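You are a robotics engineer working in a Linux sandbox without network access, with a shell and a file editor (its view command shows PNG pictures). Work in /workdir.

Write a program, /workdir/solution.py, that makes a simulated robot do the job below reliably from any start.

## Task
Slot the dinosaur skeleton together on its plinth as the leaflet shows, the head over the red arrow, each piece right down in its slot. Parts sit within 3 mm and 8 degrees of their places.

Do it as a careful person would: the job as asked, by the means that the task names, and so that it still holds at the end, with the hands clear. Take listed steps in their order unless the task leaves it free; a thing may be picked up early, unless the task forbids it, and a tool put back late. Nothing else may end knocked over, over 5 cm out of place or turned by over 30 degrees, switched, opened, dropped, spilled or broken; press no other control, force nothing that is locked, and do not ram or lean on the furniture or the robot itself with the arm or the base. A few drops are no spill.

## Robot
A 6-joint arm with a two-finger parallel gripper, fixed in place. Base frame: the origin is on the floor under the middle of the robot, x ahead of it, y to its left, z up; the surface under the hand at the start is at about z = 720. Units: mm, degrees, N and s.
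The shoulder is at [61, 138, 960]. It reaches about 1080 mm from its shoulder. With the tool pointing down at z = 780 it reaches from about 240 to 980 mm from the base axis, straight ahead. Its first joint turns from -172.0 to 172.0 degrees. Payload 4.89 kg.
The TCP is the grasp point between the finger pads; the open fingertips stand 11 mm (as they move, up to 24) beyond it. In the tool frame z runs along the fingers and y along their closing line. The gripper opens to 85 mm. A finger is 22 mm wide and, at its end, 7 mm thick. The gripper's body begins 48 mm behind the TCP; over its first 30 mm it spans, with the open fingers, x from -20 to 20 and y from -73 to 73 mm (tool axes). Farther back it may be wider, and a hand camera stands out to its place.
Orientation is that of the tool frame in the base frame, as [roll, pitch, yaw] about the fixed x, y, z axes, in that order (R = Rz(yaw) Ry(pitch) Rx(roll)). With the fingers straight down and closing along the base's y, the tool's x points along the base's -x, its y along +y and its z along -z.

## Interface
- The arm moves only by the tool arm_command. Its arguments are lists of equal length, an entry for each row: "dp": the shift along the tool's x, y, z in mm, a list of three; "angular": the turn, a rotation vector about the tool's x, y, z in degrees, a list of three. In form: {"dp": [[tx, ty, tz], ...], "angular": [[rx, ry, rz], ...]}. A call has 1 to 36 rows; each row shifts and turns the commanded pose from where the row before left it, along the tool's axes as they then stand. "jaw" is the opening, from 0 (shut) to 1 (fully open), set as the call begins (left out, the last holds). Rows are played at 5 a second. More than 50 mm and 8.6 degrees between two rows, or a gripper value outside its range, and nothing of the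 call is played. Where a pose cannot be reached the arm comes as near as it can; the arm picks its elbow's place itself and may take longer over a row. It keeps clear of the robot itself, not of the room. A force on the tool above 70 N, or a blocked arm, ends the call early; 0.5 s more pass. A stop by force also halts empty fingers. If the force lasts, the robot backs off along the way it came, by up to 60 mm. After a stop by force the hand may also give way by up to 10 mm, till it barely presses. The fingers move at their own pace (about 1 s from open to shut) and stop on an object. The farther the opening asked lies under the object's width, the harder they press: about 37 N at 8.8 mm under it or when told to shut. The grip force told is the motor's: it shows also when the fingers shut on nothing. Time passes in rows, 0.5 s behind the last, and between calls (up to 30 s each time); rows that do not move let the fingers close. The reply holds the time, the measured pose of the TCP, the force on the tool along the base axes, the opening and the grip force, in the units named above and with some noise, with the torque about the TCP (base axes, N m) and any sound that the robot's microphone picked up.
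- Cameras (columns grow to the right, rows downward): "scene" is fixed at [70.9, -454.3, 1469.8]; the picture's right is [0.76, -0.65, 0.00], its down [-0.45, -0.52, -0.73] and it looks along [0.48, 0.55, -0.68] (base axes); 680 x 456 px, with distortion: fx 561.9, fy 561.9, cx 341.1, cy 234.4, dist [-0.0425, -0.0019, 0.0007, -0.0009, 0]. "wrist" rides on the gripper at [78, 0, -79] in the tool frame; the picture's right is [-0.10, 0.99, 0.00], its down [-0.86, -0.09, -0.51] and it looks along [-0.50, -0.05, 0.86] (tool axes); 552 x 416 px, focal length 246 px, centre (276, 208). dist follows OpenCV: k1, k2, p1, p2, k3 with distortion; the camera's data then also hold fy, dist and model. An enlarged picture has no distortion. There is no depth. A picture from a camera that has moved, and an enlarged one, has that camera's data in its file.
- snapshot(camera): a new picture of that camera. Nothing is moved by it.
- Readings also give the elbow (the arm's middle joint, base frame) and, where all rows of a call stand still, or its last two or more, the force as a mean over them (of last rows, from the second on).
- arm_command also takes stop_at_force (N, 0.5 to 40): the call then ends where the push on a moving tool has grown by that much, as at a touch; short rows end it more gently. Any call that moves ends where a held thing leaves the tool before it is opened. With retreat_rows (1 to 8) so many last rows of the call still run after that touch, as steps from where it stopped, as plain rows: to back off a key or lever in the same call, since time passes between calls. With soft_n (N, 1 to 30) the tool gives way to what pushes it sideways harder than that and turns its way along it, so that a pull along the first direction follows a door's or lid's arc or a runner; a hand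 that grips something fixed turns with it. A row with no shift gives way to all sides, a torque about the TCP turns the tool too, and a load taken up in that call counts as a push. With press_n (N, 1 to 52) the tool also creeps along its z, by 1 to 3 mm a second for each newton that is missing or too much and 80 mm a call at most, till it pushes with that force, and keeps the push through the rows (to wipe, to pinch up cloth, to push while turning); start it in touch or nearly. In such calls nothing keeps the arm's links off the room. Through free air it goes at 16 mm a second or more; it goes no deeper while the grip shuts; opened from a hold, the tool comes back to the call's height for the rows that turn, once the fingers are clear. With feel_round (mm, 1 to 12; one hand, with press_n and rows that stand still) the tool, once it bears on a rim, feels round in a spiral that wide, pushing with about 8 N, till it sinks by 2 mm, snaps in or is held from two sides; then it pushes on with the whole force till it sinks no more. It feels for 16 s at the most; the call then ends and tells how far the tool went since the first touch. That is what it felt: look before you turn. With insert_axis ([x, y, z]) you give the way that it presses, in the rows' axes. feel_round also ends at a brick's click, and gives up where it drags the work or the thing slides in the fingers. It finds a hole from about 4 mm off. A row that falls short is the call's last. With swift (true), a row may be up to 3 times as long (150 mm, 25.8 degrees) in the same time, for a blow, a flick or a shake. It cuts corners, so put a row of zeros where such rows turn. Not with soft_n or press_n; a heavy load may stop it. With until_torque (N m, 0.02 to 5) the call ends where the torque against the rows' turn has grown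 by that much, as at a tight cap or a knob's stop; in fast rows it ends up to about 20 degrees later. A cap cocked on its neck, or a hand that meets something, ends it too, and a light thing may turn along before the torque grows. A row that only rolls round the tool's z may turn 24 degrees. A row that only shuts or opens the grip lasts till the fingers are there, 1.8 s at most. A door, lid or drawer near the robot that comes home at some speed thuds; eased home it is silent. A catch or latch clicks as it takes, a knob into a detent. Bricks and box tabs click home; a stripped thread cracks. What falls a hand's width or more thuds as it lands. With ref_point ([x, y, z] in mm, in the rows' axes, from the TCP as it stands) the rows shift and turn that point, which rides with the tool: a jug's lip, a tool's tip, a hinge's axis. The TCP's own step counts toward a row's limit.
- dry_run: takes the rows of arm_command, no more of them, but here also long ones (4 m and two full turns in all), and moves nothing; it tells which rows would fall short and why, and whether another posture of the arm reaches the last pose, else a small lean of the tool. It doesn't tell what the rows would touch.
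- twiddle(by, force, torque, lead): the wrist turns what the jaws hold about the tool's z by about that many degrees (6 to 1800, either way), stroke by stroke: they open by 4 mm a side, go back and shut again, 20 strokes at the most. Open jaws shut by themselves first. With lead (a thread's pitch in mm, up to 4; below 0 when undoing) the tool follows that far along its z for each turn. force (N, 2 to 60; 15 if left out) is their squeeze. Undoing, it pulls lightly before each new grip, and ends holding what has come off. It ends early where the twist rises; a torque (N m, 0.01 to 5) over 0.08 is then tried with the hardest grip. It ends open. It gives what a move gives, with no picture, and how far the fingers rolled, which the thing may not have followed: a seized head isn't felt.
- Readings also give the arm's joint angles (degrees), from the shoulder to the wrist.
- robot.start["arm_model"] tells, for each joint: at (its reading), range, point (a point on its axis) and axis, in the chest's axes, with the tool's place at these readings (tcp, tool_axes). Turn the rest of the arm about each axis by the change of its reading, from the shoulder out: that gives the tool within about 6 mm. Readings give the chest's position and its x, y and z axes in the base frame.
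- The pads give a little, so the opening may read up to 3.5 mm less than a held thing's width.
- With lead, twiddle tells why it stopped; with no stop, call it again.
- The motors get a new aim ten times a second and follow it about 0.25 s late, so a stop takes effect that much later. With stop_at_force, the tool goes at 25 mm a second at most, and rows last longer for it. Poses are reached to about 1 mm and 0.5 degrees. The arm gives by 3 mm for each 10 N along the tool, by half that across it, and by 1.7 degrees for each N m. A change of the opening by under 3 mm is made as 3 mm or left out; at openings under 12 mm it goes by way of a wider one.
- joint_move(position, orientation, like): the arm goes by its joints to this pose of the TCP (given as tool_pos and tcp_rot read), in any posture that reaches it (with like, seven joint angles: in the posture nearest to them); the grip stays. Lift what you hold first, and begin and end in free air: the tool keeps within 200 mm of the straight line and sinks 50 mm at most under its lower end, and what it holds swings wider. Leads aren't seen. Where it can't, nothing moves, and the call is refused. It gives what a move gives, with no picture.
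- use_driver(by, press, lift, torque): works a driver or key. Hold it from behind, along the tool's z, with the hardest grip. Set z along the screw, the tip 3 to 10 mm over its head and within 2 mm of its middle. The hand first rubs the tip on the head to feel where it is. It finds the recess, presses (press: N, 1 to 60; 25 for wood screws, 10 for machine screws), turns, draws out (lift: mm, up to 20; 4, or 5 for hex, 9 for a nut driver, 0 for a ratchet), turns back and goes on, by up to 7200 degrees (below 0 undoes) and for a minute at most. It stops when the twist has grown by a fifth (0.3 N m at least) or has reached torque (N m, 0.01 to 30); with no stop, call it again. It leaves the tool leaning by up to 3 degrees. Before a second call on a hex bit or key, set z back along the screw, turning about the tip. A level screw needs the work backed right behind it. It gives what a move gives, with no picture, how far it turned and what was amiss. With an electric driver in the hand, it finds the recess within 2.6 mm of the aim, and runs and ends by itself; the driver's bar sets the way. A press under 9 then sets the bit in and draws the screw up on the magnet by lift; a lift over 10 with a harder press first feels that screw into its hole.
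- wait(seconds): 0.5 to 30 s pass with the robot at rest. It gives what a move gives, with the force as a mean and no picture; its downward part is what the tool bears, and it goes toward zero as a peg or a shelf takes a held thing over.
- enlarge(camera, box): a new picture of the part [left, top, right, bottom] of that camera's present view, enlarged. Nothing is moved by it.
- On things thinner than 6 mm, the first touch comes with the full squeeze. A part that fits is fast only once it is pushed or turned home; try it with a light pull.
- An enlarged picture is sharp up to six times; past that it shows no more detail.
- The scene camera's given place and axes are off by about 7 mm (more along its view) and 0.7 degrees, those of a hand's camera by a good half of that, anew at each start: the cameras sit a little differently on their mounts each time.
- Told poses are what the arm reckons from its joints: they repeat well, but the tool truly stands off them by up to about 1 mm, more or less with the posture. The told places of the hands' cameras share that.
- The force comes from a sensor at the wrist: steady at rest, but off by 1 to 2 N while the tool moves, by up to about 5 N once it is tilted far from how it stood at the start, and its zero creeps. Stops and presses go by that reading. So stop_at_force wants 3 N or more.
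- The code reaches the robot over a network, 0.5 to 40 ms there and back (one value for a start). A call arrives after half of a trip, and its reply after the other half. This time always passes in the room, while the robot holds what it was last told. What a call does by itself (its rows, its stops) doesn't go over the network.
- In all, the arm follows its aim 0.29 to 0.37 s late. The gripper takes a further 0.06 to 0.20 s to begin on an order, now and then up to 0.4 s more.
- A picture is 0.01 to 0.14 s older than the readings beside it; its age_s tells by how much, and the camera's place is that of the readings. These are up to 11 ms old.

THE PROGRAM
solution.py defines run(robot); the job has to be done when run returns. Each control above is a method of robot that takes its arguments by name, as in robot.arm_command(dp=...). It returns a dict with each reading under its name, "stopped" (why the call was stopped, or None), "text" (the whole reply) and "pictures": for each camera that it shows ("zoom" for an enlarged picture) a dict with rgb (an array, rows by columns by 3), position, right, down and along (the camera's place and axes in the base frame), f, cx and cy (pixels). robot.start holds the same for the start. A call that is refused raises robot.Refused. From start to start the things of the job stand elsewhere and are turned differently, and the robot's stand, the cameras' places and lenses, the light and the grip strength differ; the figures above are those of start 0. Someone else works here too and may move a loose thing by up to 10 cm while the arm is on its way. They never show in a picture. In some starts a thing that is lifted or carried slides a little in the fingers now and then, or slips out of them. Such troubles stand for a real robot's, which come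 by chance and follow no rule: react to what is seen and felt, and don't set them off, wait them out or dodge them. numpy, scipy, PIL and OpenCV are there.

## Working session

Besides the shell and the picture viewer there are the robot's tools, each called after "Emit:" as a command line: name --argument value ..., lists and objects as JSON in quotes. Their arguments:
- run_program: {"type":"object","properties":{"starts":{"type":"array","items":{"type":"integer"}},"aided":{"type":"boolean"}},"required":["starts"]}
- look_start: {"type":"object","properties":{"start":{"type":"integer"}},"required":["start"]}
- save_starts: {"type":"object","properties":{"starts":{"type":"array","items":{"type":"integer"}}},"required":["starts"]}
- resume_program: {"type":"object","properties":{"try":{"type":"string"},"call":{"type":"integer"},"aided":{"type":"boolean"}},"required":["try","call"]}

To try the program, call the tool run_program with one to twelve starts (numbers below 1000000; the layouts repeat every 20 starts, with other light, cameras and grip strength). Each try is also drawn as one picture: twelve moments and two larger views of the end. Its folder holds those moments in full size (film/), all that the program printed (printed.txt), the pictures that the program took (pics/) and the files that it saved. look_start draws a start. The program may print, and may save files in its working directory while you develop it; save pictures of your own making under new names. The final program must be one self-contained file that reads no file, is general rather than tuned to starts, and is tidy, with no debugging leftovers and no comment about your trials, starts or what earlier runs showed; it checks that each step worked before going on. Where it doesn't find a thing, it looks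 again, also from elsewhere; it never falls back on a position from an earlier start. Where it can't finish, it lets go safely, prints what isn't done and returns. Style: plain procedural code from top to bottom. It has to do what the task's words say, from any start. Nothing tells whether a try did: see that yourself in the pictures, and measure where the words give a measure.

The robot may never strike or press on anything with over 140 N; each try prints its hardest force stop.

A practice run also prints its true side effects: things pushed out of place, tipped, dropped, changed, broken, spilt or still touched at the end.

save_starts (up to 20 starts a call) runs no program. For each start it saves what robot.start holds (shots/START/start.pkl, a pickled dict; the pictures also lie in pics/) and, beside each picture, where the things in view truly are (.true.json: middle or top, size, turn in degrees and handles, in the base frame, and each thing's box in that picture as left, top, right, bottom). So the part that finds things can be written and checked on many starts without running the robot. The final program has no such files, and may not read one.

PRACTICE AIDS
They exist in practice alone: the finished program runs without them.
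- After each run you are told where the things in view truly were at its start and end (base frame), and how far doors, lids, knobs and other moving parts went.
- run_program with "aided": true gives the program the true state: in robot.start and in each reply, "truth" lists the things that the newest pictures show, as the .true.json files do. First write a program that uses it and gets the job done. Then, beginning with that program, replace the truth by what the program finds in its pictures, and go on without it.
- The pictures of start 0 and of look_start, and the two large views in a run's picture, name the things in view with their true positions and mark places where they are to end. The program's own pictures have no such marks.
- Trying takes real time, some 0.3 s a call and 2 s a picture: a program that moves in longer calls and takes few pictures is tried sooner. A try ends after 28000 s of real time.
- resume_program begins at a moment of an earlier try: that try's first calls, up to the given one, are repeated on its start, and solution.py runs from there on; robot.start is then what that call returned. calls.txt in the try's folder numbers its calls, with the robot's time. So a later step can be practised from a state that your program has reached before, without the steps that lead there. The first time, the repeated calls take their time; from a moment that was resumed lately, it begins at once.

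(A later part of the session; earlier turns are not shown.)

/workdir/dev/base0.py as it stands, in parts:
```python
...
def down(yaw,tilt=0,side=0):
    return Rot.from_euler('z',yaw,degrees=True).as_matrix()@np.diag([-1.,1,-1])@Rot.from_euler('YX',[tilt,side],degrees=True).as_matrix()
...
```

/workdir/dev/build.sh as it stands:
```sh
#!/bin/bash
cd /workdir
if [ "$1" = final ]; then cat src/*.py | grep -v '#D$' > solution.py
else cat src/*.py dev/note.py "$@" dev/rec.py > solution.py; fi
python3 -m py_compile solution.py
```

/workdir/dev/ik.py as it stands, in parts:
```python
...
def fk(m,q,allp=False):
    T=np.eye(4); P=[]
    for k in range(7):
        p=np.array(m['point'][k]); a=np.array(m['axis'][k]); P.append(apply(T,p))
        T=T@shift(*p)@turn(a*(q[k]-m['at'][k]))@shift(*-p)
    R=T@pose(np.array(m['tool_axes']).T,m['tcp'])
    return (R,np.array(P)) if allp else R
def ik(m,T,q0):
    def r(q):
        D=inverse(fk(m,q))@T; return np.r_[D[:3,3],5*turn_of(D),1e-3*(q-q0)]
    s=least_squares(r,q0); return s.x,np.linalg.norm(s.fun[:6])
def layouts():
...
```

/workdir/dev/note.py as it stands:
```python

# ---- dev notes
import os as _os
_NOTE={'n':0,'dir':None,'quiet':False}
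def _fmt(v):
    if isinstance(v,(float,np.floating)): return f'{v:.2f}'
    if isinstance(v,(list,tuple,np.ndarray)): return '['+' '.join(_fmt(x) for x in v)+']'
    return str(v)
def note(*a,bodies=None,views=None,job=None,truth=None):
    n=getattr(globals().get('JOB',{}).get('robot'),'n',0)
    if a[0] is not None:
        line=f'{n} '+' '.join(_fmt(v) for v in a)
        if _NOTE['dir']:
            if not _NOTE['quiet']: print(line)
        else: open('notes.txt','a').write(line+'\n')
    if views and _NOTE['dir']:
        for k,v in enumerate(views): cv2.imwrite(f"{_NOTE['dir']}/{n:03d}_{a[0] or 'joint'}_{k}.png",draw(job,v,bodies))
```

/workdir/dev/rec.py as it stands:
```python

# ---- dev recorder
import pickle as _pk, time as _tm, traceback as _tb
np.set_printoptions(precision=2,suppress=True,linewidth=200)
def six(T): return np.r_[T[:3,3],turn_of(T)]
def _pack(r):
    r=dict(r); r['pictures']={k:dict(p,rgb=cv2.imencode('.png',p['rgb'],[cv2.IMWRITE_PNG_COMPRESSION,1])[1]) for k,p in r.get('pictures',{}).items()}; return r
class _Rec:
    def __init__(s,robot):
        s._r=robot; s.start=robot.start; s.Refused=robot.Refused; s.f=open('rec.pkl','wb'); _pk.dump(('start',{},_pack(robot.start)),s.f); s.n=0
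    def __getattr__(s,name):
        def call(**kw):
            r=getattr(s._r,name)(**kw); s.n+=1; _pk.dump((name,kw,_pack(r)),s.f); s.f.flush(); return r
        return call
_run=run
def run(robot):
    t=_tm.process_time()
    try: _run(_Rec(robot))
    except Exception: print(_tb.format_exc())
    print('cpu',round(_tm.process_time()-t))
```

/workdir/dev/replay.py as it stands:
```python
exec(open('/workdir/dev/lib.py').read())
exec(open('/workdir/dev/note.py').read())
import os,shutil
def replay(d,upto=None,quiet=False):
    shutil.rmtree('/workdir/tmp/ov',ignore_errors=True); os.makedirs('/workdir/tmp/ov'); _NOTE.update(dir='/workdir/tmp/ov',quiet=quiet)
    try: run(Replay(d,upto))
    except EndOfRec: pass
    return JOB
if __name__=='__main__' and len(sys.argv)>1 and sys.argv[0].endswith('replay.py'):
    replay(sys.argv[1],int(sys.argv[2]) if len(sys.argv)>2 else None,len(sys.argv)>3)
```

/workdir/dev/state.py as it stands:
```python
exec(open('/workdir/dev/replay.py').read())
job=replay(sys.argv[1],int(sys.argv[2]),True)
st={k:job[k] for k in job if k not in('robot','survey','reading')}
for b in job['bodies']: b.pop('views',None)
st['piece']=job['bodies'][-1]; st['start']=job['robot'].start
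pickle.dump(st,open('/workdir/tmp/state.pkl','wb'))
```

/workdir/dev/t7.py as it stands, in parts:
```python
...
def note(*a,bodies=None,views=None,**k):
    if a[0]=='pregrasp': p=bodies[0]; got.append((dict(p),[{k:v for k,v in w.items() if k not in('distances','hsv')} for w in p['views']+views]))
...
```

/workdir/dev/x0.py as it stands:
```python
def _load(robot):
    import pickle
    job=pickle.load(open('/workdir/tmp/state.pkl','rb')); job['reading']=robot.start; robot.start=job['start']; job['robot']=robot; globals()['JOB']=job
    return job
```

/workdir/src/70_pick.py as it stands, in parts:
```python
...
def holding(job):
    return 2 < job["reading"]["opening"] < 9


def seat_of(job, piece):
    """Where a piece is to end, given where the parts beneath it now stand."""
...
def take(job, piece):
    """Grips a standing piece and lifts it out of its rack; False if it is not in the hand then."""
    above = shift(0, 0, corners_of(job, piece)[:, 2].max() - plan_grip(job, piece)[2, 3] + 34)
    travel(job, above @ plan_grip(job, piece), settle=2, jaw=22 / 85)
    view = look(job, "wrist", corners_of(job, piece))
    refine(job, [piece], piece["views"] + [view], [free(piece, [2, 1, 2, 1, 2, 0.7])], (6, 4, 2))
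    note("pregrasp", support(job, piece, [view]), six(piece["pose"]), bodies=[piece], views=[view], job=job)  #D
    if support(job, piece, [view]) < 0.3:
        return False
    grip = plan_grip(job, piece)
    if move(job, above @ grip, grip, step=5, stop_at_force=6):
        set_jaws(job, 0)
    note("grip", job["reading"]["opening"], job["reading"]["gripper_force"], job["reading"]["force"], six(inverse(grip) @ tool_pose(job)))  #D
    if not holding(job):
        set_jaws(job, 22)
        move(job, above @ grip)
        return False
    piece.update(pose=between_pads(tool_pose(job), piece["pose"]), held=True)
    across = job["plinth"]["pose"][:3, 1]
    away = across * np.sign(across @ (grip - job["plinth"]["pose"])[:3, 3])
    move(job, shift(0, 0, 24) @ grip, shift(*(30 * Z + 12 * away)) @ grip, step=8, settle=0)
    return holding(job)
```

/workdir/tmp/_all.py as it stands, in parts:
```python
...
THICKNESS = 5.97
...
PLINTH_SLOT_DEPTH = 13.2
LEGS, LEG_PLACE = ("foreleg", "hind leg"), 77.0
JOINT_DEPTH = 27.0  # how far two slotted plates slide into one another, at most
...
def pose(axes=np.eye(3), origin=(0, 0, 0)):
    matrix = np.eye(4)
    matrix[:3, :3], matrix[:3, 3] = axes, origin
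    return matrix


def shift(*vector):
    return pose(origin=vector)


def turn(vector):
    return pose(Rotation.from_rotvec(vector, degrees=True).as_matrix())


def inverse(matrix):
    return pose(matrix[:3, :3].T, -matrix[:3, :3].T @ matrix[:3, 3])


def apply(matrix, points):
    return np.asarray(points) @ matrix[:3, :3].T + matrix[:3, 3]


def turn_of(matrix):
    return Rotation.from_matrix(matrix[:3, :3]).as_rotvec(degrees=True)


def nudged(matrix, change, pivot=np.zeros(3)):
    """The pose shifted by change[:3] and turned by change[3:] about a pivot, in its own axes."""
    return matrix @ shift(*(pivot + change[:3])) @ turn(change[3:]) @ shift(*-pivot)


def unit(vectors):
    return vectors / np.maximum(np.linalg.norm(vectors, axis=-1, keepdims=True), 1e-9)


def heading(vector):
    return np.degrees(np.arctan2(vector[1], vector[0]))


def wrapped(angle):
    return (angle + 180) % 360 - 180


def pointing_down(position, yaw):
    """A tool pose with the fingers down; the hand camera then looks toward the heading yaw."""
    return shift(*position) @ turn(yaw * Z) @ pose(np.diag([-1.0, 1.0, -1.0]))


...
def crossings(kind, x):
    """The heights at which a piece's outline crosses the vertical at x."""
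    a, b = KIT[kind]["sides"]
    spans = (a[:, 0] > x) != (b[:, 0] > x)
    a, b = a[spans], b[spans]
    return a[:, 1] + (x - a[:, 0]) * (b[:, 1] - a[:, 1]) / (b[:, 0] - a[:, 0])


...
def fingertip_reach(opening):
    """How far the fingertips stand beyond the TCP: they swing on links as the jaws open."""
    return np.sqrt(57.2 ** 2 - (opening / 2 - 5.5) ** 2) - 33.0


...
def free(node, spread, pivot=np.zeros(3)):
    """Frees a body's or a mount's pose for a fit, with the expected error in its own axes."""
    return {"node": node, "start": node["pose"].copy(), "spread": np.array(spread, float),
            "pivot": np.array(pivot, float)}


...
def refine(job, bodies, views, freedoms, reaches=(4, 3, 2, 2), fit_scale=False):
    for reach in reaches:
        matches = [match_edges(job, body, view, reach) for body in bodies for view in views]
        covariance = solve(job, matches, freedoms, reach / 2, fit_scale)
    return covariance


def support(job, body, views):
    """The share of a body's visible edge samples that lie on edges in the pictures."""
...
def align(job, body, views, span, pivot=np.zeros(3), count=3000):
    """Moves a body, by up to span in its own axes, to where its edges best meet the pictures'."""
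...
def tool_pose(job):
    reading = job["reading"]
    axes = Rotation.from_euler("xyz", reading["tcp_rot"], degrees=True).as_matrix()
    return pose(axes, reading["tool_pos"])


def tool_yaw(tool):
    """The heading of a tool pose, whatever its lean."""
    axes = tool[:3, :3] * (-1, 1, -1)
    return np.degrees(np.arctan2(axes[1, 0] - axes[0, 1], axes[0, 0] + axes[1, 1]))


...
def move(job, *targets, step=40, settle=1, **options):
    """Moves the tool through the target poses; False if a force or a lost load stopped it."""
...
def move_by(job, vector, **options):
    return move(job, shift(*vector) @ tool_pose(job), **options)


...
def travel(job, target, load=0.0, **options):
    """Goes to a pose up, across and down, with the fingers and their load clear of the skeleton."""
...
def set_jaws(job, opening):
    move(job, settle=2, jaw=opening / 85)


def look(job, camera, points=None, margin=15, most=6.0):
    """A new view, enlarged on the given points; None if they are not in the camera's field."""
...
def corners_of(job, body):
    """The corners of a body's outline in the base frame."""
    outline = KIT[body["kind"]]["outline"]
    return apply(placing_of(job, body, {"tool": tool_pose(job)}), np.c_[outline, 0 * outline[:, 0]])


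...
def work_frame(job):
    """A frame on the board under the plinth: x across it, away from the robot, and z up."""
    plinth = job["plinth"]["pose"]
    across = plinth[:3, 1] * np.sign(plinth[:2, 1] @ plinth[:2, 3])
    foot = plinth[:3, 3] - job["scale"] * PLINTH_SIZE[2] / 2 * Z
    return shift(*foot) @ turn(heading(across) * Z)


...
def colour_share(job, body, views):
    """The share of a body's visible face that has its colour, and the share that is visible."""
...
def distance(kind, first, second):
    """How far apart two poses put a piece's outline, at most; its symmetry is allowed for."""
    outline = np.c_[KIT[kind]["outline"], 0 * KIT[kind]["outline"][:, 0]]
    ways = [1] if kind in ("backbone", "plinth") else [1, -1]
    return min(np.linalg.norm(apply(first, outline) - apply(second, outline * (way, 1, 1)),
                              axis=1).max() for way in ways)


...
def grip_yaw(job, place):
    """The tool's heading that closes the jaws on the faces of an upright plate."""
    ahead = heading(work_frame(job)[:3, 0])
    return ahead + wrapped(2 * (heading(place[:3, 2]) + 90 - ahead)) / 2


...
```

```bash
cd /workdir && cat > /tmp/a.py <<'E'
exec(open('/workdir/dev/ik.py').read())
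np.set_printoptions(precision=0,suppress=True,linewidth=200)
for k,l in enumerate(layouts()):
    if k not in (0,2,6,8,10,16,19): continue
    T=l['plinth']; W=work_frame({'plinth':{'pose':T},'scale':1}); m=l['model']
    for along in (154,104,-137):
      for back in (8,70):
        s=-np.sign(along)
        tool=W@pose(np.c_[s*Y,s*Z,X],(-back,along,100))
        q,e=ik(m,inverse(l['chest'])@tool,np.array([0,30,0,130,160,90,0.]))
        P=apply(l['chest'],fk(m,q,True)[1])
        print(k,along,back,q,round(e,1),'w1',P[4],'w2',P[6])
E
python3 /tmp/a.py
```

```text
0 154 8 [ 15.  70.  -0. 124. 284. 103. -90.] 0.0 w1 [355.  84. 727.] w2 [423. 211. 827.]
0 154 70 [ 18.  72.   0. 130. 293. 106. -90.] 0.0 w1 [299.  84. 727.] w2 [361. 209. 827.]
0 104 8 [  5.  71.   0. 128. 289.  93. -90.] 0.0 w1 [335.  31. 727.] w2 [424. 161. 827.]
0 104 70 [  6.  75.   0. 134. 300.  94. -90.] 0.0 w1 [275.  29. 727.] w2 [362. 159. 827.]
0 -137 8 [-45.  73.   0. 130. 293.  43.  90.] 0.0 w1 [ 243. -173.  727.] w2 [433. -80. 827.]
0 -137 70 [-58.  79.   0. 138. 306.  30.  90.] 0.0 w1 [ 163. -153.  727.] w2 [371. -82. 827.]
2 154 8 [  3.  71.   0. 127. 287.  99. -90.] 0.0 w1 [344.  22. 727.] w2 [437. 139. 827.]
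2 154 70 [  6.  74.   0. 133. 297. 102. -90.] 0.0 w1 [288.  29. 727.] w2 [375. 145. 827.]
2 104 8 [ -7.  72.   0. 130. 292.  89. -90.] 0.0 w1 [316. -26. 727.] w2 [432.  89. 827.]
2 104 70 [ -8.  78.  -0. 137. 304.  88. -90.] 0.0 w1 [253. -20. 727.] w2 [370.  96. 827.]
2 -137 8 [-58.  73.   0. 131. 293.  38.  90.] 0.0 w1 [ 200. -208.  727.] w2 [ 407. -151.  827.]
2 -137 70 [-72.  33.  -0. 154.  97. -24. -90.] 0.0 w1 [ 125. -173.  927.] w2 [ 345. -144.  827.]
6 154 8 [ 12.  72.   0. 129. 291. 100. -90.] 0.0 w1 [318.  63. 727.] w2 [391. 191. 827.]
6 154 70 [ 15.  76.   0. 135. 301. 103. -90.] 0.0 w1 [262.  63. 727.] w2 [329. 188. 827.]
6 104 8 [  1.  74.   0. 132. 296.  89. -90.] 0.0 w1 [294.  10. 727.] w2 [392. 141. 827.]
6 104 70 [  0.  80.   0. 139. 309.  88. -90.] 0.0 w1 [231.   8. 727.] w2 [331. 139. 827.]
6 -137 8 [-54.  75.   0. 133. 298.  34.  90.] 0.0 w1 [ 198. -178.  727.] w2 [ 401. -100.  827.]
6 -137 70 [-71.  82.  -0. 140. 312.  17.  90.] 0.0 w1 [ 119. -148.  727.] w2 [ 339. -102.  827.]
8 154 8 [  4.  68.   0. 112. 270.  96. -90.] 0.0 w1 [454.  34. 727.] w2 [545. 157. 827.]
8 154 70 [  5.  69.   0. 120. 279.  97. -90.] 0.0 w1 [395.  36. 727.] w2 [483. 159. 827.]
8 104 8 [ -4.  68.  -0. 115. 273.  88. -90.] 0.0 w1 [436. -16. 727.] w2 [544. 107. 827.]
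8 104 70 [ -4.  69.  -0. 123. 282.  88. -90.] 0.0 w1 [373. -14. 727.] w2 [482. 109. 827.]
8 -137 8 [-39.  68.  -0. 115. 273.  53.  90.] 0.0 w1 [ 356. -229.  727.] w2 [ 535. -134.  827.]
8 -137 70 [-46.  70.   0. 123. 283.  46.  90.] 0.0 w1 [ 283. -217.  727.] w2 [ 473. -132.  827.]
10 154 8 [-19.  69.   0. 104. 263. 109. -90.] 0.0 w1 [ 483. -135.  727.] w2 [602. -76. 827.]
10 154 70 [-16.  68.  -0. 112. 270. 112. -90.] 0.0 w1 [441. -99. 727.] w2 [554. -38. 827.]
10 104 8 [-25.  68.   0. 109. 267. 103. -90.] 0.0 w1 [ 439. -169.  727.] w2 [ 572. -116.  827.]
10 104 70 [-23.  68.  -0. 117. 275. 105. -90.] 0.0 w1 [ 395. -133.  727.] w2 [523. -78. 827.]
10 -137 8 [-62.  68.  -0. 118. 277.  66.  90.] 0.0 w1 [ 233. -304.  727.] w2 [ 423. -306.  827.]
10 -137 70 [-66.  71.  -0. 127. 288.  62.  90.] 0.0 w1 [ 179. -256.  727.] w2 [ 375. -267.  827.]
16 154 8 [ 29.  68.  -0. 117. 276.  77. -90.] 0.0 w1 [370. 178. 727.] w2 [383. 356. 827.]
16 154 70 [ 26.  70.   0. 126. 286.  74. -90.] 0.0 w1 [319. 134. 727.] w2 [337. 315. 827.]
16 104 8 [ 21.  68.   0. 118. 276.  69. -90.] 0.0 w1 [388. 134. 727.] w2 [417. 319. 827.]
16 104 70 [ 17.  71.  -0. 126. 287.  65. -90.] 0.0 w1 [333.  89. 727.] w2 [371. 277. 827.]
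16 -137 8 [ -8.  40.   0. 117. 426. -40. 270.] 0.0 w1 [486. -53. 927.] w2 [578. 140. 827.]
16 -137 70 [-15.  68.   0. 115. 273.  33.  90.] 0.0 w1 [425. -91. 727.] w2 [532.  98. 827.]
19 154 8 [-14.  73.  -0. 130. 293.  78. -90.] 0.0 w1 [307. -55. 727.] w2 [437.  65. 827.]
19 154 70 [-18.  79.   0. 138. 307.  74. -90.] 0.0 w1 [236. -50. 727.] w2 [376.  67. 827.]
19 104 8 [-25.  73.   0. 132. 295.  67. -90.] 0.0 w1 [282. -96. 727.] w2 [436.  15. 827.]
19 104 70 [-33.  81.   0. 139. 310.  59. -90.] 0.0 w1 [205. -86. 727.] w2 [374.  17. 827.]
19 -137 8 [-62.  34.   0. 134.  78. -30. -90.] 0.0 w1 [ 215. -281.  927.] w2 [ 427. -226.  827.]
19 -137 70 [-73.  71.   0. 128. 290.  19.  90.] 0.0 w1 [ 144. -256.  727.] w2 [ 365. -223.  827.]
```

```bash
cd /workdir && cp -r src tmp/src_021 && cat > src/80_place.py <<'E'


# ---------------------------------------------------------------- measuring the skeleton

def both_views(job, points, margin):
    cameras = ["wrist", "scene"] if job["scene usable"] else ["wrist"]
    return [view for view in (look(job, camera, points, margin) for camera in cameras) if view]


def carry_along(job, number, before):
    """Moves the later parts of the skeleton as this part has moved from the pose before."""
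    for body in job["skeleton"][number + 1:]:
        body["pose"] = job["skeleton"][number]["pose"] @ inverse(before) @ body["pose"]


def locate_plinth(job):
    """Measures the plinth anew, since it stands loose; False if it does not show near its place."""
    plinth, before = job["plinth"], job["plinth"]["pose"]
    views = both_views(job, corners_of(job, plinth), 20)
    align(job, plinth, views, [8, 8, 0, 0, 0, 3], count=1500)
    refine(job, [plinth], views, [free(plinth, [3, 3, 0.3, 0.01, 0.01, 2]),
                                  free(job["mounts"]["scene"], [0.4, 0.4, 0.4, 1e-3, 1e-3, 1e-3])])
    carry_along(job, 0, before)
    note("plinth", [support(job, plinth, [v]) for v in views], six(inverse(before) @ plinth["pose"])[[0, 1, 2, 5]], bodies=[plinth], views=views, job=job)  #D
    return support(job, plinth, views) > 0.5


def overhangs(piece):
    """Whether a piece's place is beyond the legs, so that a push on it rocks the backbone."""
    return abs(piece["along"]) > LEG_PLACE


def hip_at(job, end):
    """The backbone's joint with a leg, in the backbone's axes; end is positive toward the head."""
    return np.sign(end) * LEG_PLACE * job["scale"] * X


def follow_backbone(job, views, end, rock, swing):
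    """Refits the backbone, which may have rocked and swung by so much on the leg at one end."""
    backbone = job["skeleton"][3]
    before, hip = backbone["pose"], hip_at(job, end)
    align(job, backbone, views, [2, 0, 0, 0, swing, rock], hip, count=80 * rock)
    spread = [1.5, 0.03 + 0.3 * swing, 0.03, 0.5, 0.02 + swing, 2]
    refine(job, [backbone], views, [free(backbone, spread, hip)], (4, 2, 2))
    carry_along(job, 3, before)
    note(None, bodies=[backbone], views=views, job=job)  #D


def measure_joint(job, piece):
    """Measures how the piece sits in the fingers, and the parts beneath that it slots into."""
    bearers = job["skeleton"][1:3] if piece["kind"] == "backbone" else job["skeleton"][3:4]
    corners = corners_of(job, piece)
    views = both_views(job, np.vstack([corners, corners - 35 * Z]), 20)
    pads = apply(inverse(piece["pose"]), 15 * Z)
    _b = [b["pose"] for b in [piece] + bearers]  #D
    align(job, piece, views[1:], [5, 5, 0, 0, 0, 8], pads)
    freedoms = [free(piece, [3, 3, 0.3, 0.3, 0.15, 3], pads)]
    freedoms += [free(body, [0.5, 0.2, 0.3, 0.8, 0.15, 0.15]) for body in bearers]
    refine(job, [piece] + bearers, views, freedoms, (6, 4, 3, 2, 2))
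    for b, b0 in zip([piece] + bearers, _b): note("joint", b["kind"], [support(job, b, [v]) for v in views], six(inverse(b0) @ b["pose"]))  #D
    note(None, bodies=[piece] + bearers, views=views, job=job)  #D


def joint_of(job, piece):
    """The point, in a piece's axes, that comes to bear on its seat."""
    if piece["kind"] in (*LEGS, "backbone"):
        return np.zeros(3)
    return crossings(piece["kind"], 0).min() * job["scale"] * Y


def off_seat(job, piece, point=None):
    """How far a piece's joint stands from its seat: sideways, up the slot and out of its plane."""
    point = joint_of(job, piece) if point is None else point
    place = tool_pose(job) @ piece["pose"] if piece["held"] else piece["pose"]
    return apply(inverse(seat_of(job, piece)) @ place, point) - point


# ---------------------------------------------------------------- slotting a piece in

def tool_for(job, piece, height):
    """The tool pose that holds a piece so far over its seat; a symmetric one may face either way."""
    place = seat_of(job, piece) @ shift(0, height, 0)
    turns = (0,) if piece["kind"] == "backbone" else (0, 180)
    ahead = heading(work_frame(job)[:3, 0])
    return min((place @ turn(angle * Y) @ inverse(piece["pose"]) for angle in turns),
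               key=lambda tool: abs(wrapped(tool_yaw(tool) - ahead)))


def load_on(job, piece):
    """The force on the held piece, in the axes of its seat."""
    return (job["reading"]["force"] - job["idle force"]) @ seat_of(job, piece)[:3, :3]


def _state(job, piece, what):  #D
    note("  " + what, off_seat(job, piece), load_on(job, piece), np.degrees(seat_of(job, piece)[2, 2]), (job["reading"]["stopped"] or "")[:50])  #D
def enter_plinth(job, piece):
    """Gets a leg's feet into their slot, which has no lead-in; False if they stay on its rim.

    The leg leans, so that the low edge of its feet dips into the slot. Under a light push it slides
    up to the slot's wall and is then righted.
    """
    rim = PLINTH_SLOT_DEPTH * job["scale"]
    mouth = tool_for(job, piece, rim + 1.5) @ piece["pose"]
    rows = [(-1.8, 10)] * 5 + [(offset, 10) for offset in np.linspace(-1.2, 4, 9)]
    rows += zip(np.linspace(4, 0.5, 11), np.linspace(10, 0, 11))
    poses = [mouth @ shift(0, 0, offset) @ turn(lean * X) @ inverse(piece["pose"])
             for offset, lean in rows]
    move(job, poses[0], step=5)
    move(job, *poses[1:], settle=3, press_n=4.5)
    _state(job, piece, "enter")  #D
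    return off_seat(job, piece)[1] < rim - 1.5


def enter_joint(job, piece):
    """Lowers the held piece halfway into its joint; False if it meets the rim instead."""
    move(job, tool_for(job, piece, JOINT_DEPTH + 3), step=5)
    move(job, tool_for(job, piece, 13), step=1.5, stop_at_force=12)
    _state(job, piece, "enter")  #D
    return off_seat(job, piece)[1] < 18


def stroke(job, piece, depth):
    """Moves the held piece so far down its slot, giving way to side loads.

    Where the push rocks the backbone, the hand leans and shifts with it, or the piece would jam.
    """
    tool, seat = tool_pose(job), seat_of(job, piece)
    joint, across = apply(tool @ piece["pose"], joint_of(job, piece)), seat[:3, 0]
    aside, lean = np.clip(0.2 * load_on(job, piece), -0.8, 0.8), 0
    if overhangs(piece):
        aside -= np.clip(0.7 * off_seat(job, piece), -1.5, 1.5)
        lean = across @ turn_of(tool_for(job, piece, 0) @ inverse(tool))
    step = seat[:3, :3] @ (aside[0], -depth, aside[2])
    move(job, shift(*(joint + step)) @ turn(lean * across) @ shift(*-joint) @ tool)
    if overhangs(piece):
        follow_backbone(job, [look(job, "wrist")], piece["along"], 5, 0)
    _state(job, piece, "push")  #D


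def push_home(job, piece):
    """Pushes the held piece down its tight slot until it bears on its seat, then eases off."""
    if overhangs(piece):
        follow_backbone(job, [look(job, "wrist")], piece["along"], 5, 0)
    _state(job, piece, "push")  #D
    longest, deepest, hardest = (2.0, -0.3, 16) if overhangs(piece) else (2.5, -1.2, 25)
    gap, push = off_seat(job, piece)[1], load_on(job, piece)[1]
    for _ in range(24):
        stroke(job, piece, np.clip(gap, 1.2, longest))
        last_gap, last_push = gap, push
        gap, push = off_seat(job, piece)[1], load_on(job, piece)[1]
        bears = gap < 1.3 and last_gap - gap < 0.4 and (push > last_push + 1 or overhangs(piece))
        if bears or gap < deepest or push > hardest or not holding(job):
            break
    for _ in range(14):
        if load_on(job, piece)[1] < (1 if overhangs(piece) else 6):
            break
        stroke(job, piece, -np.clip(0.4 * load_on(job, piece)[1], 1.2, longest))


def let_go(job, piece):
    """Leaves a piece in its slot and draws the fingers off it."""
    piece.update(pose=tool_pose(job) @ piece["pose"], held=False)
    set_jaws(job, 10 if piece["kind"].endswith("rib") else 13)
    move_by(job, 45 * piece["pose"][:3, 1], step=8, settle=2)


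def slot_in(job, piece):
    """Carries the held piece to its slot, pushes it home and lets go; False if it is not in."""
    hover = JOINT_DEPTH + 14
    load = tool_pose(job)[2, 3] - corners_of(job, piece)[:, 2].min() - 20
    job["bodies"] = job["skeleton"] + [piece]
    travel(job, tool_for(job, piece, hover), load, settle=2)
    for _ in range(3):
        if not holding(job):
            note("LOST", job["reading"]["text"])  #D
            break
        job["idle force"] = np.array(job["reading"]["force"])
        locate_plinth(job)
        measure_joint(job, piece)
        if (enter_plinth if piece["kind"] in LEGS else enter_joint)(job, piece):
            push_home(job, piece)
            let_go(job, piece)
            job["skeleton"].append(piece)
            break
        move(job, tool_for(job, piece, hover), step=5, settle=2)
    job["bodies"] = job["skeleton"]
    return not piece["held"]


# ---------------------------------------------------------------- checking and pressing home

def check_backbone(job, end):
    """Measures the backbone; gives the end at which it stands proud of its leg, or 0."""
    backbone = job["skeleton"][3]
    locate_plinth(job)
    views = both_views(job, corners_of(job, backbone), 25)
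    follow_backbone(job, views, end, 15, 3)
    gaps = {end: off_seat(job, backbone, hip_at(job, end))[1] for end in (1, -1)}
    note("BACK", *[off_seat(job, backbone, hip_at(job, end)) for end in (1, -1)], [support(job, backbone, [v]) for v in views], bodies=[backbone], views=views, job=job)  #D
    return max(gaps, key=gaps.get) if max(gaps.values()) > 1.5 else 0


def reseat_backbone(job, end):
    """Grips the backbone's top edge over the leg that it has lifted from, and guides it down."""
    backbone, seat = job["skeleton"][3], seat_of(job, job["skeleton"][3])
    rock = turn_of(inverse(seat) @ backbone["pose"])[2]
    rocked = nudged(seat, np.array([0, 0, 0, 0, 0, rock]), hip_at(job, -end))
    point = apply(rocked, hip_at(job, end) + 16 * job["scale"] * Y)
    grip = pointing_down(point + fingertip_reach(THICKNESS) * Z, grip_yaw(job, seat))
    travel(job, shift(0, 0, 30) @ grip, jaw=26 / 85)
    if move(job, grip, step=3, stop_at_force=6):
        set_jaws(job, 0)
        note("  regrip", job["reading"]["opening"], job["reading"]["force"])  #D
        move(job, shift(0, 0, -6) @ seat @ inverse(rocked) @ grip, step=1.2, stop_at_force=14)
        note("  reseat", (tool_pose(job) - seat @ inverse(rocked) @ grip)[:3, 3], job["reading"]["force"], (job["reading"]["stopped"] or "")[:50])  #D
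        set_jaws(job, 20)
    move_by(job, 60 * Z, step=10, settle=2)


def make_sure(job, piece):
    """Looks whether a placed piece and the backbone are right down, and presses what is not."""
    if piece["kind"] == "backbone" or overhangs(piece):
        for _ in range(4):
            end = check_backbone(job, piece["along"] or 1)
            if not end:
                break
            reseat_backbone(job, end)
    if piece["kind"] != "backbone":
        views = both_views(job, corners_of(job, piece), 15)
        refine(job, [piece], views, [free(piece, [0.3, 2, 0.5, 1.5, 1.5, 1.5], joint_of(job, piece))])
        note("CHECK", piece["kind"], off_seat(job, piece), support(job, piece, views), bodies=[piece], views=views, job=job)  #D
E
python3 - <<'E'
import re
p='/workdir/src/70_pick.py'; s=open(p).read()
s=s.replace('''    if support(job, piece, [view]) < 0.3:
        return False
''','''    seen = dict(piece)
    refine(job, [seen], [view], [free(seen, [1, 1, 1, 1, 1, 0.7])], (4, 2))
    note("  seen", support(job, seen, [view]), distance(piece["kind"], seen["pose"], piece["pose"]), colour_share(job, seen, [view]))  #D
    if support(job, seen, [view]) < 0.3:
        return False
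''')
open(p,'w').write(s)
E
dev/build.sh
```

```text
(no output)
```

Emit:
run_program --starts '[5,8]' --aided true

```text
start 5: the program ran to its end; ended at 764 s after 621 calls; force stops 0; side effects: none; picture: runs/022_start5/film.png
truly, at the start (base frame, mm): hind leg piece middle [564.0, 99.0, 782.0], turned 87.0 degrees; foreleg piece middle [541.0, -311.0, 782.0], turned 87.0 degrees; backbone middle [713.0, -65.0, 758.0], turned 98.0 degrees; small rib middle [570.0, 200.0, 762.0], turned 87.0 degrees; medium rib middle [538.0, -379.0, 768.0], turned 87.0 degrees; large rib middle [568.0, 166.0, 773.0], turned 87.0 degrees; large rib middle [511.0, -450.0, 772.0], turned 93.0 degrees; medium rib middle [574.0, 267.0, 768.0], turned 87.0 degrees; small rib middle [543.0, -278.0, 762.0], turned 87.0 degrees; tail bone middle [566.0, 133.0, 748.0], turned 87.0 degrees; tail bone middle [572.0, 234.0, 748.0], turned 87.0 degrees; tail bone middle [536.0, -413.0, 748.0], turned 87.0 degrees; neck frill middle [676.0, -394.0, 763.0], turned 87.0 degrees; horn piece middle [538.0, -345.0, 755.0], turned 87.0 degrees; dinosaur plinth middle [603.0, -92.0, 734.0], turned -93.0 degrees; black work board middle [598.0, -92.0, 728.0], turned -93.0 degrees
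truly, at the end (base frame, mm): hind leg piece middle [608.0, -13.0, 785.0], turned 87.0 degrees; foreleg piece middle [599.0, -174.0, 785.0], turned 87.0 degrees; backbone middle [603.0, -93.0, 836.0], turned -93.0 degrees; small rib middle [606.0, -44.0, 851.0], turned 87.0 degrees; medium rib middle [601.0, -131.0, 841.0], turned 87.0 degrees; large rib middle [602.0, -110.0, 839.0], turned 88.0 degrees; large rib middle [604.0, -87.0, 841.0], turned 86.0 degrees; medium rib middle [605.0, -65.0, 847.0], turned 87.0 degrees; small rib middle [600.0, -152.0, 840.0], turned 87.0 degrees; tail bone middle [608.0, 9.0, 854.0], turned 87.0 degrees; tail bone middle [611.0, 61.0, 843.0], turned 87.0 degrees; tail bone middle [610.0, 35.0, 849.0], turned 87.0 degrees; neck frill middle [597.0, -212.0, 852.0], turned 87.0 degrees; horn piece middle [596.0, -240.0, 843.0], turned 85.0 degrees; dinosaur plinth middle [603.0, -93.0, 734.0], turned -93.0 degrees; black work board middle [598.0, -92.0, 728.0], turned -93.0 degrees
cpu 83

start 8: the program ran to its end; ended at 323 s after 220 calls; force stops 0; side effects: none; picture: runs/022_start8/film.png
truly, at the start (base frame, mm): hind leg piece middle [656.0, 242.0, 776.0], turned 86.0 degrees; foreleg piece middle [622.0, -231.0, 776.0], turned 86.0 degrees; backbone middle [808.0, 21.0, 755.0], turned 86.0 degrees; small rib middle [658.0, 275.0, 756.0], turned 86.0 degrees; medium rib middle [617.0, -298.0, 762.0], turned 86.0 degrees; large rib middle [651.0, 175.0, 768.0], turned 86.0 degrees; large rib middle [613.0, -364.0, 768.0], turned 86.0 degrees; medium rib middle [663.0, 342.0, 762.0], turned 86.0 degrees; small rib middle [625.0, -197.0, 756.0], turned 86.0 degrees; tail bone middle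 [653.0, 209.0, 742.0], turned -93.0 degrees; tail bone middle [660.0, 309.0, 742.0], turned 86.0 degrees; tail bone middle [615.0, -331.0, 742.0], turned 86.0 degrees; neck frill middle [754.0, -315.0, 757.0], turned 86.0 degrees; horn piece middle [618.0, -264.0, 749.0], turned 86.0 degrees; dinosaur plinth middle [687.0, -15.0, 729.0], turned -94.0 degrees; black work board middle [682.0, -14.0, 723.0], turned -94.0 degrees
truly, at the end (base frame, mm): hind leg piece middle [692.0, 63.0, 779.0], turned 86.0 degrees; foreleg piece middle [681.0, -94.0, 779.0], turned 86.0 degrees; backbone middle [687.0, -11.0, 823.0], turned -94.0 degrees; small rib middle [658.0, 275.0, 756.0], turned 86.0 degrees; medium rib middle [618.0, -298.0, 762.0], turned 86.0 degrees; large rib middle [687.0, -5.0, 827.0], turned 86.0 degrees; large rib middle [686.0, -27.0, 827.0], turned 86.0 degrees; medium rib middle [689.0, 16.0, 831.0], turned 86.0 degrees; small rib middle [625.0, -197.0, 756.0], turned 86.0 degrees; tail bone middle [653.0, 209.0, 742.0], turned -93.0 degrees; tail bone middle [660.0, 309.0, 742.0], turned 86.0 degrees; tail bone middle [615.0, -331.0, 742.0], turned 86.0 degrees; neck frill middle [754.0, -315.0, 757.0], turned 86.0 degrees; horn piece middle [618.0, -264.0, 749.0], turned 86.0 degrees; black work board middle [682.0, -14.0, 723.0], turned -94.0 degrees; dinosaur plinth middle [687.0, -14.0, 729.0], turned -94.0 degrees
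Not done: medium rib
cpu 41
```

```bash
cd /workdir && sed -n '/tail bone/,$p' runs/022_start5/notes.txt | grep -v 'plinth\|pregrasp\|seen\| grip \|joint' | sed 's/  */ /g' | awk '{printf "%s%s", $0, (NR%2? " | ":"\n")}'; tail -22 runs/022_start8/notes.txt
```

```text
298 inspect tail bone 0.78 0.93 [566.85 132.39 727.74 89.90 -2.16 -2.72] | 310 enter [0.09 15.01 0.40] [-0.72 4.29 0.75] 0.16 
311 push [0.24 15.22 1.24] [-0.70 4.29 0.78] 0.55  | 313 push [0.07 13.20 1.44] [-0.01 4.49 0.66] 0.73 
315 push [0.25 11.03 0.93] [0.20 3.39 0.75] 0.99  | 317 push [0.01 9.39 1.10] [-0.02 5.59 0.71] 1.12 
319 push [-0.06 7.15 0.16] [0.57 4.00 0.26] 1.39  | 321 push [-0.28 4.94 -0.02] [0.79 4.59 0.86] 1.36 
323 push [0.10 3.58 0.26] [-0.12 4.39 0.40] 1.22  | 325 push [-0.22 1.06 0.11] [0.61 4.09 0.85] 1.19 
327 push [0.11 -0.30 0.26] [-0.44 4.20 0.01] 1.26  | 329 push [0.25 -0.50 0.20] [-1.43 7.60 -0.46] 1.26 
331 push [0.27 -0.34 0.07] [1.02 2.89 1.10] 1.19  | 333 push [-0.31 0.01 -0.06] [1.63 0.95 2.54] 1.45 
339 BACK [-2.40 0.11 -0.24] [-2.40 -0.14 -0.70] [0.94 0.73] | 341 CHECK tail bone [-0.22 -0.19 -0.27] 0.90
359 inspect tail bone 0.72 0.89 [536.87 -413.01 727.30 89.74 -2.43 -2.53] | 371 enter [-0.12 14.42 -0.27] [0.90 3.21 -1.15] -0.06 
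372 push [-0.04 15.37 1.19] [0.91 3.23 -1.10] 0.96  | 374 push [0.18 13.52 1.06] [-0.47 3.17 1.39] 1.21 
376 push [-0.09 12.23 1.34] [0.45 3.26 1.76] 1.44  | 378 push [0.04 10.33 0.52] [0.86 2.36 1.72] 1.62 
380 push [0.09 9.36 1.33] [-0.53 5.39 0.40] 1.88  | 382 push [-0.13 5.91 -0.00] [0.73 3.47 1.36] 1.67 
384 push [0.25 4.18 0.01] [-0.27 3.16 1.12] 1.84  | 386 push [0.30 2.51 0.02] [0.22 3.57 0.91] 1.86 
388 push [0.03 0.19 0.22] [0.32 3.17 0.99] 1.83  | 390 push [0.13 -0.55 -0.06] [-0.16 4.49 0.24] 1.68 
392 push [-0.06 -0.39 -0.05] [0.57 0.77 1.49] 1.44  | 398 BACK [-2.28 0.27 -0.05] [-2.28 0.34 -0.41] [0.94 0.59]
400 CHECK tail bone [0.19 -0.84 0.02] 0.92 | 404 inspect tail bone 0.66 0.75 [572.54 233.31 727.84 89.86 -2.39 -2.60]
416 enter [0.25 14.95 -0.18] [0.51 3.21 -0.93] -0.01  | 417 push [0.29 16.75 1.62] [0.52 3.23 -0.86] 1.31 
419 push [0.30 15.18 1.14] [1.48 2.41 -0.19] 1.97  | 421 push [0.15 13.27 0.90] [0.54 3.17 1.00] 2.21 
423 push [-0.05 11.78 1.11] [1.66 2.85 1.44] 2.50  | 425 push [0.15 9.26 -0.77] [0.93 2.27 0.65] 2.51 
427 push [0.29 7.52 -0.15] [0.24 2.67 0.62] 2.70  | 429 push [0.43 6.55 -0.16] [-0.19 2.59 0.23] 2.56 
431 push [-0.02 3.36 0.28] [0.62 2.79 0.28] 2.36  | 433 push [0.15 1.53 -0.25] [0.13 3.08 0.43] 2.48 
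435 push [-0.20 0.29 -0.11] [1.36 2.73 -0.66] 2.38  | 437 push [0.09 -0.76 -0.08] [0.57 4.02 -0.24] 2.78 
439 push [0.27 -0.40 -0.29] [0.12 0.69 0.33] 2.65  | 445 BACK [-1.03 -0.50 -0.50] [-1.02 0.49 -0.18] [0.93 0.42]
447 CHECK tail bone [0.60 -1.56 0.29] 0.95 | 451 inspect frill 0.86 0.83 [675.91 -394.62 727.76 89.95 -2.20 -2.72]
463 enter [-0.13 15.36 0.19] [0.28 4.60 0.70] 0.16  | 464 push [0.10 15.71 -0.33] [0.31 4.61 0.65] -0.42 
466 push [-0.03 13.56 -0.21] [-0.13 4.50 -0.34] -0.62  | 468 push [0.10 12.01 -0.19] [0.33 4.60 0.33] -0.69 
470 push [0.21 10.33 -0.27] [-0.22 4.40 0.06] -0.69  | 472 push [-0.06 7.90 -0.25] [0.88 4.71 0.30] -0.64 
474 push [-0.08 6.12 -0.43] [0.08 4.71 0.21] -0.98  | 476 push [0.07 4.02 -0.53] [-0.12 4.71 0.41] -1.12 
478 push [-0.06 2.27 -0.32] [0.47 4.40 -0.03] -1.37  | 480 push [0.11 0.43 -0.22] [0.33 4.61 0.33] -1.91 
482 push [0.04 -0.50 -0.36] [-0.07 5.52 0.61] -1.98  | 484 push [-0.06 -0.35 -0.35] [0.76 1.29 -0.68] -1.70 
486 push [0.04 0.08 -0.34] [0.16 0.49 -0.72] -1.26  | 492 BACK [-0.71 0.66 0.15] [-0.71 0.08 -0.50] [0.90 0.95]
494 CHECK frill [-0.11 -0.29 -0.18] 0.83 | 512 inspect horns 0.66 0.83 [537.87 -345.31 727.17 89.82 -1.73 -3.08]
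524 enter [0.43 15.99 1.63] [-0.63 5.39 2.26] 0.24  | 525 push [0.34 18.54 0.13] [-0.64 5.47 2.03] -2.13 
527 push [0.08 18.72 0.39] [-0.60 6.95 2.33] -3.36  | 529 push [0.41 17.96 0.20] [-0.74 7.55 3.09] -4.24 
531 push [-0.03 17.15 -1.25] [-0.32 7.21 2.70] -5.83  | 533 push [-0.23 16.58 -1.94] [0.20 7.70 2.64] -7.28 
535 push [-0.34 17.16 -2.50] [-0.57 5.74 1.31] -10.48  | 537 push [0.32 15.96 -1.72] [-1.75 6.46 1.81] -10.78 
539 push [-0.73 17.13 -2.81] [-0.45 8.99 1.44] -13.53  | 541 push [-0.14 15.34 -1.50] [-0.88 8.04 1.05] -12.98 
543 push [-0.33 14.43 -1.90] [-0.60 9.25 0.70] -13.99  | 545 push [-0.20 12.30 -1.39] [-0.98 8.78 -0.37] -14.41 
547 push [-0.28 10.98 -1.28] [-0.77 9.21 -0.38] -14.94  | 549 push [-0.58 10.86 -1.14] [-0.47 10.14 -0.20] -15.92 
551 push [-0.09 9.15 -0.41] [-1.07 11.40 -0.01] -15.39  | 553 push [0.16 9.16 -0.35] [-0.50 13.26 -0.01] -16.55 
555 push [-0.48 5.70 -1.07] [-0.14 9.37 -0.56] -17.32  | 557 push [-0.46 4.55 -0.42] [0.15 10.10 -0.99] -17.75 
559 push [0.21 1.44 -0.09] [-0.66 10.17 -1.26] -17.01  | 561 push [0.39 0.45 -0.31] [-1.06 10.75 -0.33] -16.82 
563 push [-0.10 1.27 -1.05] [-0.53 13.24 -0.74] -18.20  | 565 push [-0.16 1.90 -0.24] [0.17 9.11 -1.82] -18.26 
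567 push [-0.37 1.65 -0.60] [-0.01 6.75 -1.55] -17.53  | 569 push [-0.44 0.89 -1.31] [-0.14 5.41 -2.14] -16.35 
571 push [-0.09 0.85 -1.17] [-0.55 2.60 -3.45] -14.40  | 573 push [-0.49 2.00 -1.49] [-0.49 2.42 -4.21] -14.11 
575 push [-0.37 2.05 -0.98] [-0.69 2.27 -4.37] -14.05  | 577 push [-0.41 1.62 -1.47] [-0.33 0.90 -3.91] -13.40 
583 BACK [7.20 -0.01 0.03] [9.63 27.28 -4.22] [0.74 0.84] | 586 regrip 0.00 [-0.40 0.00 0.80]
587 reseat [0.64 -7.37 22.18] [0.70 0.10 1.10] stopped in row 13: the force on the tool changed b | 593 BACK [3.75 0.47 -0.03] [4.28 13.33 -0.47] [0.72 0.93]
596 regrip 6.10 [0.20 -0.20 0.10] | 597 reseat [0.18 -3.83 12.94] [1.70 0.50 1.70] stopped in row 8: the force on the tool changed by
603 BACK [4.26 0.26 -0.03] [4.78 13.00 -0.67] [0.81 0.93] | 606 regrip 6.10 [0.40 -0.40 0.40]
607 reseat [0.24 -3.04 12.46] [1.90 -0.20 1.20] stopped in row 8: the force on the tool changed by | 613 BACK [4.02 0.38 -0.03] [4.52 12.97 -0.56] [0.91 0.92]
616 regrip 6.10 [0.30 -0.10 1.00] | 617 reseat [0.85 -2.70 12.07] [0.90 -0.60 1.40] stopped in row 8: the force on the tool changed by
621 CHECK horns [-0.52 2.57 -1.21] 0.69 | 170 CHECK large rib [-0.07 -0.00 -0.26] 0.92
174 inspect medium rib 0.77 0.85 [663.29 341.87 722.64 89.93 -3.05 -3.24]
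176 pregrasp 0.47 [663.30 341.87 722.64 89.89 -3.07 -3.28]
176   seen 0.90 1.14 [0.73 0.87]
178 grip 6.10 31.90 [-0.20 -0.20 0.40] [-0.42 0.39 0.26 0.20 -0.10 -0.04]
182 plinth [0.95 0.97] [-0.13 -0.21 -0.15 0.01]
184 joint medium rib [0.70 0.94] [-0.22 -0.17 0.08 -0.19 0.30 0.36]
184 joint backbone [0.70 0.87] [0.02 -0.27 -0.19 0.14 -0.02 -0.09]
186   enter [-0.26 13.98 -0.03] [0.63 3.00 -0.75] -0.07 
186   push [-0.26 13.98 -0.03] [0.63 3.00 -0.75] -0.07 
187   push [0.03 11.57 0.06] [0.50 2.70 0.16] -0.07 
188   push [-0.15 8.58 -0.33] [-0.23 2.40 -0.19] -0.07 
189   push [-0.32 6.17 -0.12] [-0.10 2.00 0.10] -0.07 
190   push [-0.24 3.97 -0.11] [0.18 2.70 -0.12] -0.07 
191   push [-0.42 1.17 -0.09] [0.29 2.50 -0.03] -0.07 
192   push [-0.32 0.07 -0.10] [0.48 2.90 -0.04] -0.07 
193   push [-0.07 -0.02 0.08] [-0.12 5.60 0.10] -0.07 
197 CHECK medium rib [-0.14 0.25 -0.07] 0.92
215 inspect medium rib 0.84 0.84 [618.25 -297.85 722.48 89.79 -3.12 -3.27]
217 pregrasp 0.88 [618.23 -297.72 722.48 89.92 -3.12 -3.27]
217   seen 0.90 1.12 [0.95 0.87]
219 grip 6.10 32.70 [0.30 0.30 0.20] [-0.39 -0.49 0.70 -0.20 -0.30 -0.17]
```

```bash
cd /workdir && grep -n "^52[0-4] " runs/022_start5/notes.txt; tail -3 runs/022_start8/calls.txt; python3 dev/state.py 022_start5 522 && cat > dev/x1.py <<'E'
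def see_piece(job,piece,what):
    views = both_views(job, np.vstack([corners_of(job, piece),corners_of(job, job['skeleton'][3])]), 15)
    follow_backbone(job, views, piece['along'], 5, 0)
    j=joint_of(job,piece)
    align(job,piece,views,[0.5,5,3,10,0,0],j)
    refine(job, [piece], views, [free(piece, [0.3, 2, 2, 5, 1.5, 1.5], j)])
    note(what, off_seat(job,piece), turn_of(inverse(seat_of(job,piece))@piece['pose']), support(job,piece,views), 'rock',np.degrees(seat_of(job, piece)[2, 2]), off_seat(job,job['skeleton'][3]),job['reading']['force'],job['reading']['wrist_torque'],job['reading']['opening'],(job["reading"]["stopped"] or "")[:50])
def run(robot):
    job=_load(robot)
    piece=job['piece']
    enter_joint(job,piece)
    follow_backbone(job, [look(job, "wrist")], piece["along"], 5, 0)
    for _ in range(6):
        if load_on(job, piece)[1] < 1: break
        stroke(job, piece, -1.5)
    let_go(job,piece); job['skeleton'].append(piece); job['bodies']=job['skeleton']
    see_piece(job,piece,'free')
    job['reading']=robot.wait(seconds=5)
    see_piece(job,piece,'free')
    s=job['scale']; bb=job['skeleton'][3]
    inner=apply(bb['pose'],s*np.array([53,16.75+29,0]))
    seat=seat_of(job,piece); gap=off_seat(job,piece)[1]
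    def lever(g):
        outer=apply(seat,(0,32.3*s+g,0))
        y=unit(outer-inner); x=seat[:3,0]*-np.sign(seat[:3,0]@work_frame(job)[:3,0]); 
        z=np.cross(x,y)
        if z[2]>0: y,z=-y,-z
        return pose(np.c_[x,y,z],(inner+outer)/2), np.linalg.norm(outer-inner)-7
    opening=min(lever(gap/2)[1],85)
    T=lambda g: lever(g)[0]@shift(0,0,-fingertip_reach(opening))
    move(job,shift(0,0,45)@T(gap),jaw=opening/85,settle=3)
    move(job,shift(0,0,3)@T(gap+3),step=5)
    see_piece(job,piece,'above')
    move(job,shift(0,0,-6)@T(gap+3),step=1.5,stop_at_force=6)
    see_piece(job,piece,'touch')
    note('off',(tool_pose(job)-T(gap+3))[:3,3])
    gs=np.arange(gap+3,-6,-3)
    for a,b in zip(gs,gs[1:]):
        move(job,T(b)@inverse(T(a))@tool_pose(job),step=1,settle=3,press_n=32,insert_axis=(-tool_pose(job)[2,:3]).tolist())
        see_piece(job,piece,'lever %.0f'%b)
    move_by(job,45*Z,step=5)
    see_piece(job,piece,'end')
E
dev/build.sh dev/x0.py dev/x1.py
```

```text
253:520 plinth [0.88 0.96] [-0.13 -0.12 0.00 -0.01]
254:522 joint horns [0.83 0.85] [-0.47 1.48 -0.20 0.31 0.07 0.15]
255:522 joint backbone [0.93 0.83] [0.09 -0.01 -0.06 -0.16 0.02 0.04]
256:524   enter [0.43 15.99 1.63] [-0.63 5.39 2.26] 0.24 
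218 319.4 s arm_command
219 321.0 s arm_command
220 322.5 s arm_command
```

Emit:
resume_program --try "022_start5" --call 522 --aided true

```text
start 5: the program ran to its end; ended at 712 s after 48 calls; force stops 0; side effects: none; picture: runs/023_start5/film.png
truly, at the start (base frame, mm): hind leg piece middle [564.0, 99.0, 782.0], turned 87.0 degrees; foreleg piece middle [541.0, -311.0, 782.0], turned 87.0 degrees; backbone middle [713.0, -65.0, 758.0], turned 98.0 degrees; small rib middle [570.0, 200.0, 762.0], turned 87.0 degrees; medium rib middle [538.0, -379.0, 768.0], turned 87.0 degrees; large rib middle [568.0, 166.0, 773.0], turned 87.0 degrees; large rib middle [511.0, -450.0, 772.0], turned 93.0 degrees; medium rib middle [574.0, 267.0, 768.0], turned 87.0 degrees; small rib middle [543.0, -278.0, 762.0], turned 87.0 degrees; tail bone middle [566.0, 133.0, 748.0], turned 87.0 degrees; tail bone middle [572.0, 234.0, 748.0], turned 87.0 degrees; tail bone middle [536.0, -413.0, 748.0], turned 87.0 degrees; neck frill middle [676.0, -394.0, 763.0], turned 87.0 degrees; horn piece middle [538.0, -345.0, 755.0], turned 87.0 degrees; dinosaur plinth middle [603.0, -92.0, 734.0], turned -93.0 degrees; black work board middle [598.0, -92.0, 728.0], turned -93.0 degrees
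truly, at the end (base frame, mm): hind leg piece middle [608.0, -11.0, 785.0], turned 87.0 degrees; foreleg piece middle [600.0, -170.0, 785.0], turned 87.0 degrees; backbone middle [604.0, -84.0, 830.0], turned -93.0 degrees; small rib middle [607.0, -34.0, 840.0], turned 87.0 degrees; medium rib middle [602.0, -123.0, 837.0], turned 88.0 degrees; large rib middle [603.0, -101.0, 834.0], turned 88.0 degrees; large rib middle [604.0, -79.0, 834.0], turned 86.0 degrees; medium rib middle [606.0, -56.0, 838.0], turned 87.0 degrees; small rib middle [601.0, -144.0, 838.0], turned 87.0 degrees; tail bone middle [609.0, 18.0, 840.0], turned 87.0 degrees; tail bone middle [612.0, 70.0, 825.0], turned 87.0 degrees; tail bone middle [611.0, 44.0, 832.0], turned 87.0 degrees; neck frill middle [598.0, -201.0, 855.0], turned 87.0 degrees; horn piece middle [596.0, -233.0, 862.0], turned 88.0 degrees; dinosaur plinth middle [604.0, -93.0, 734.0], turned -93.0 degrees; black work board middle [598.0, -92.0, 728.0], turned -93.0 degrees
cpu 7
```

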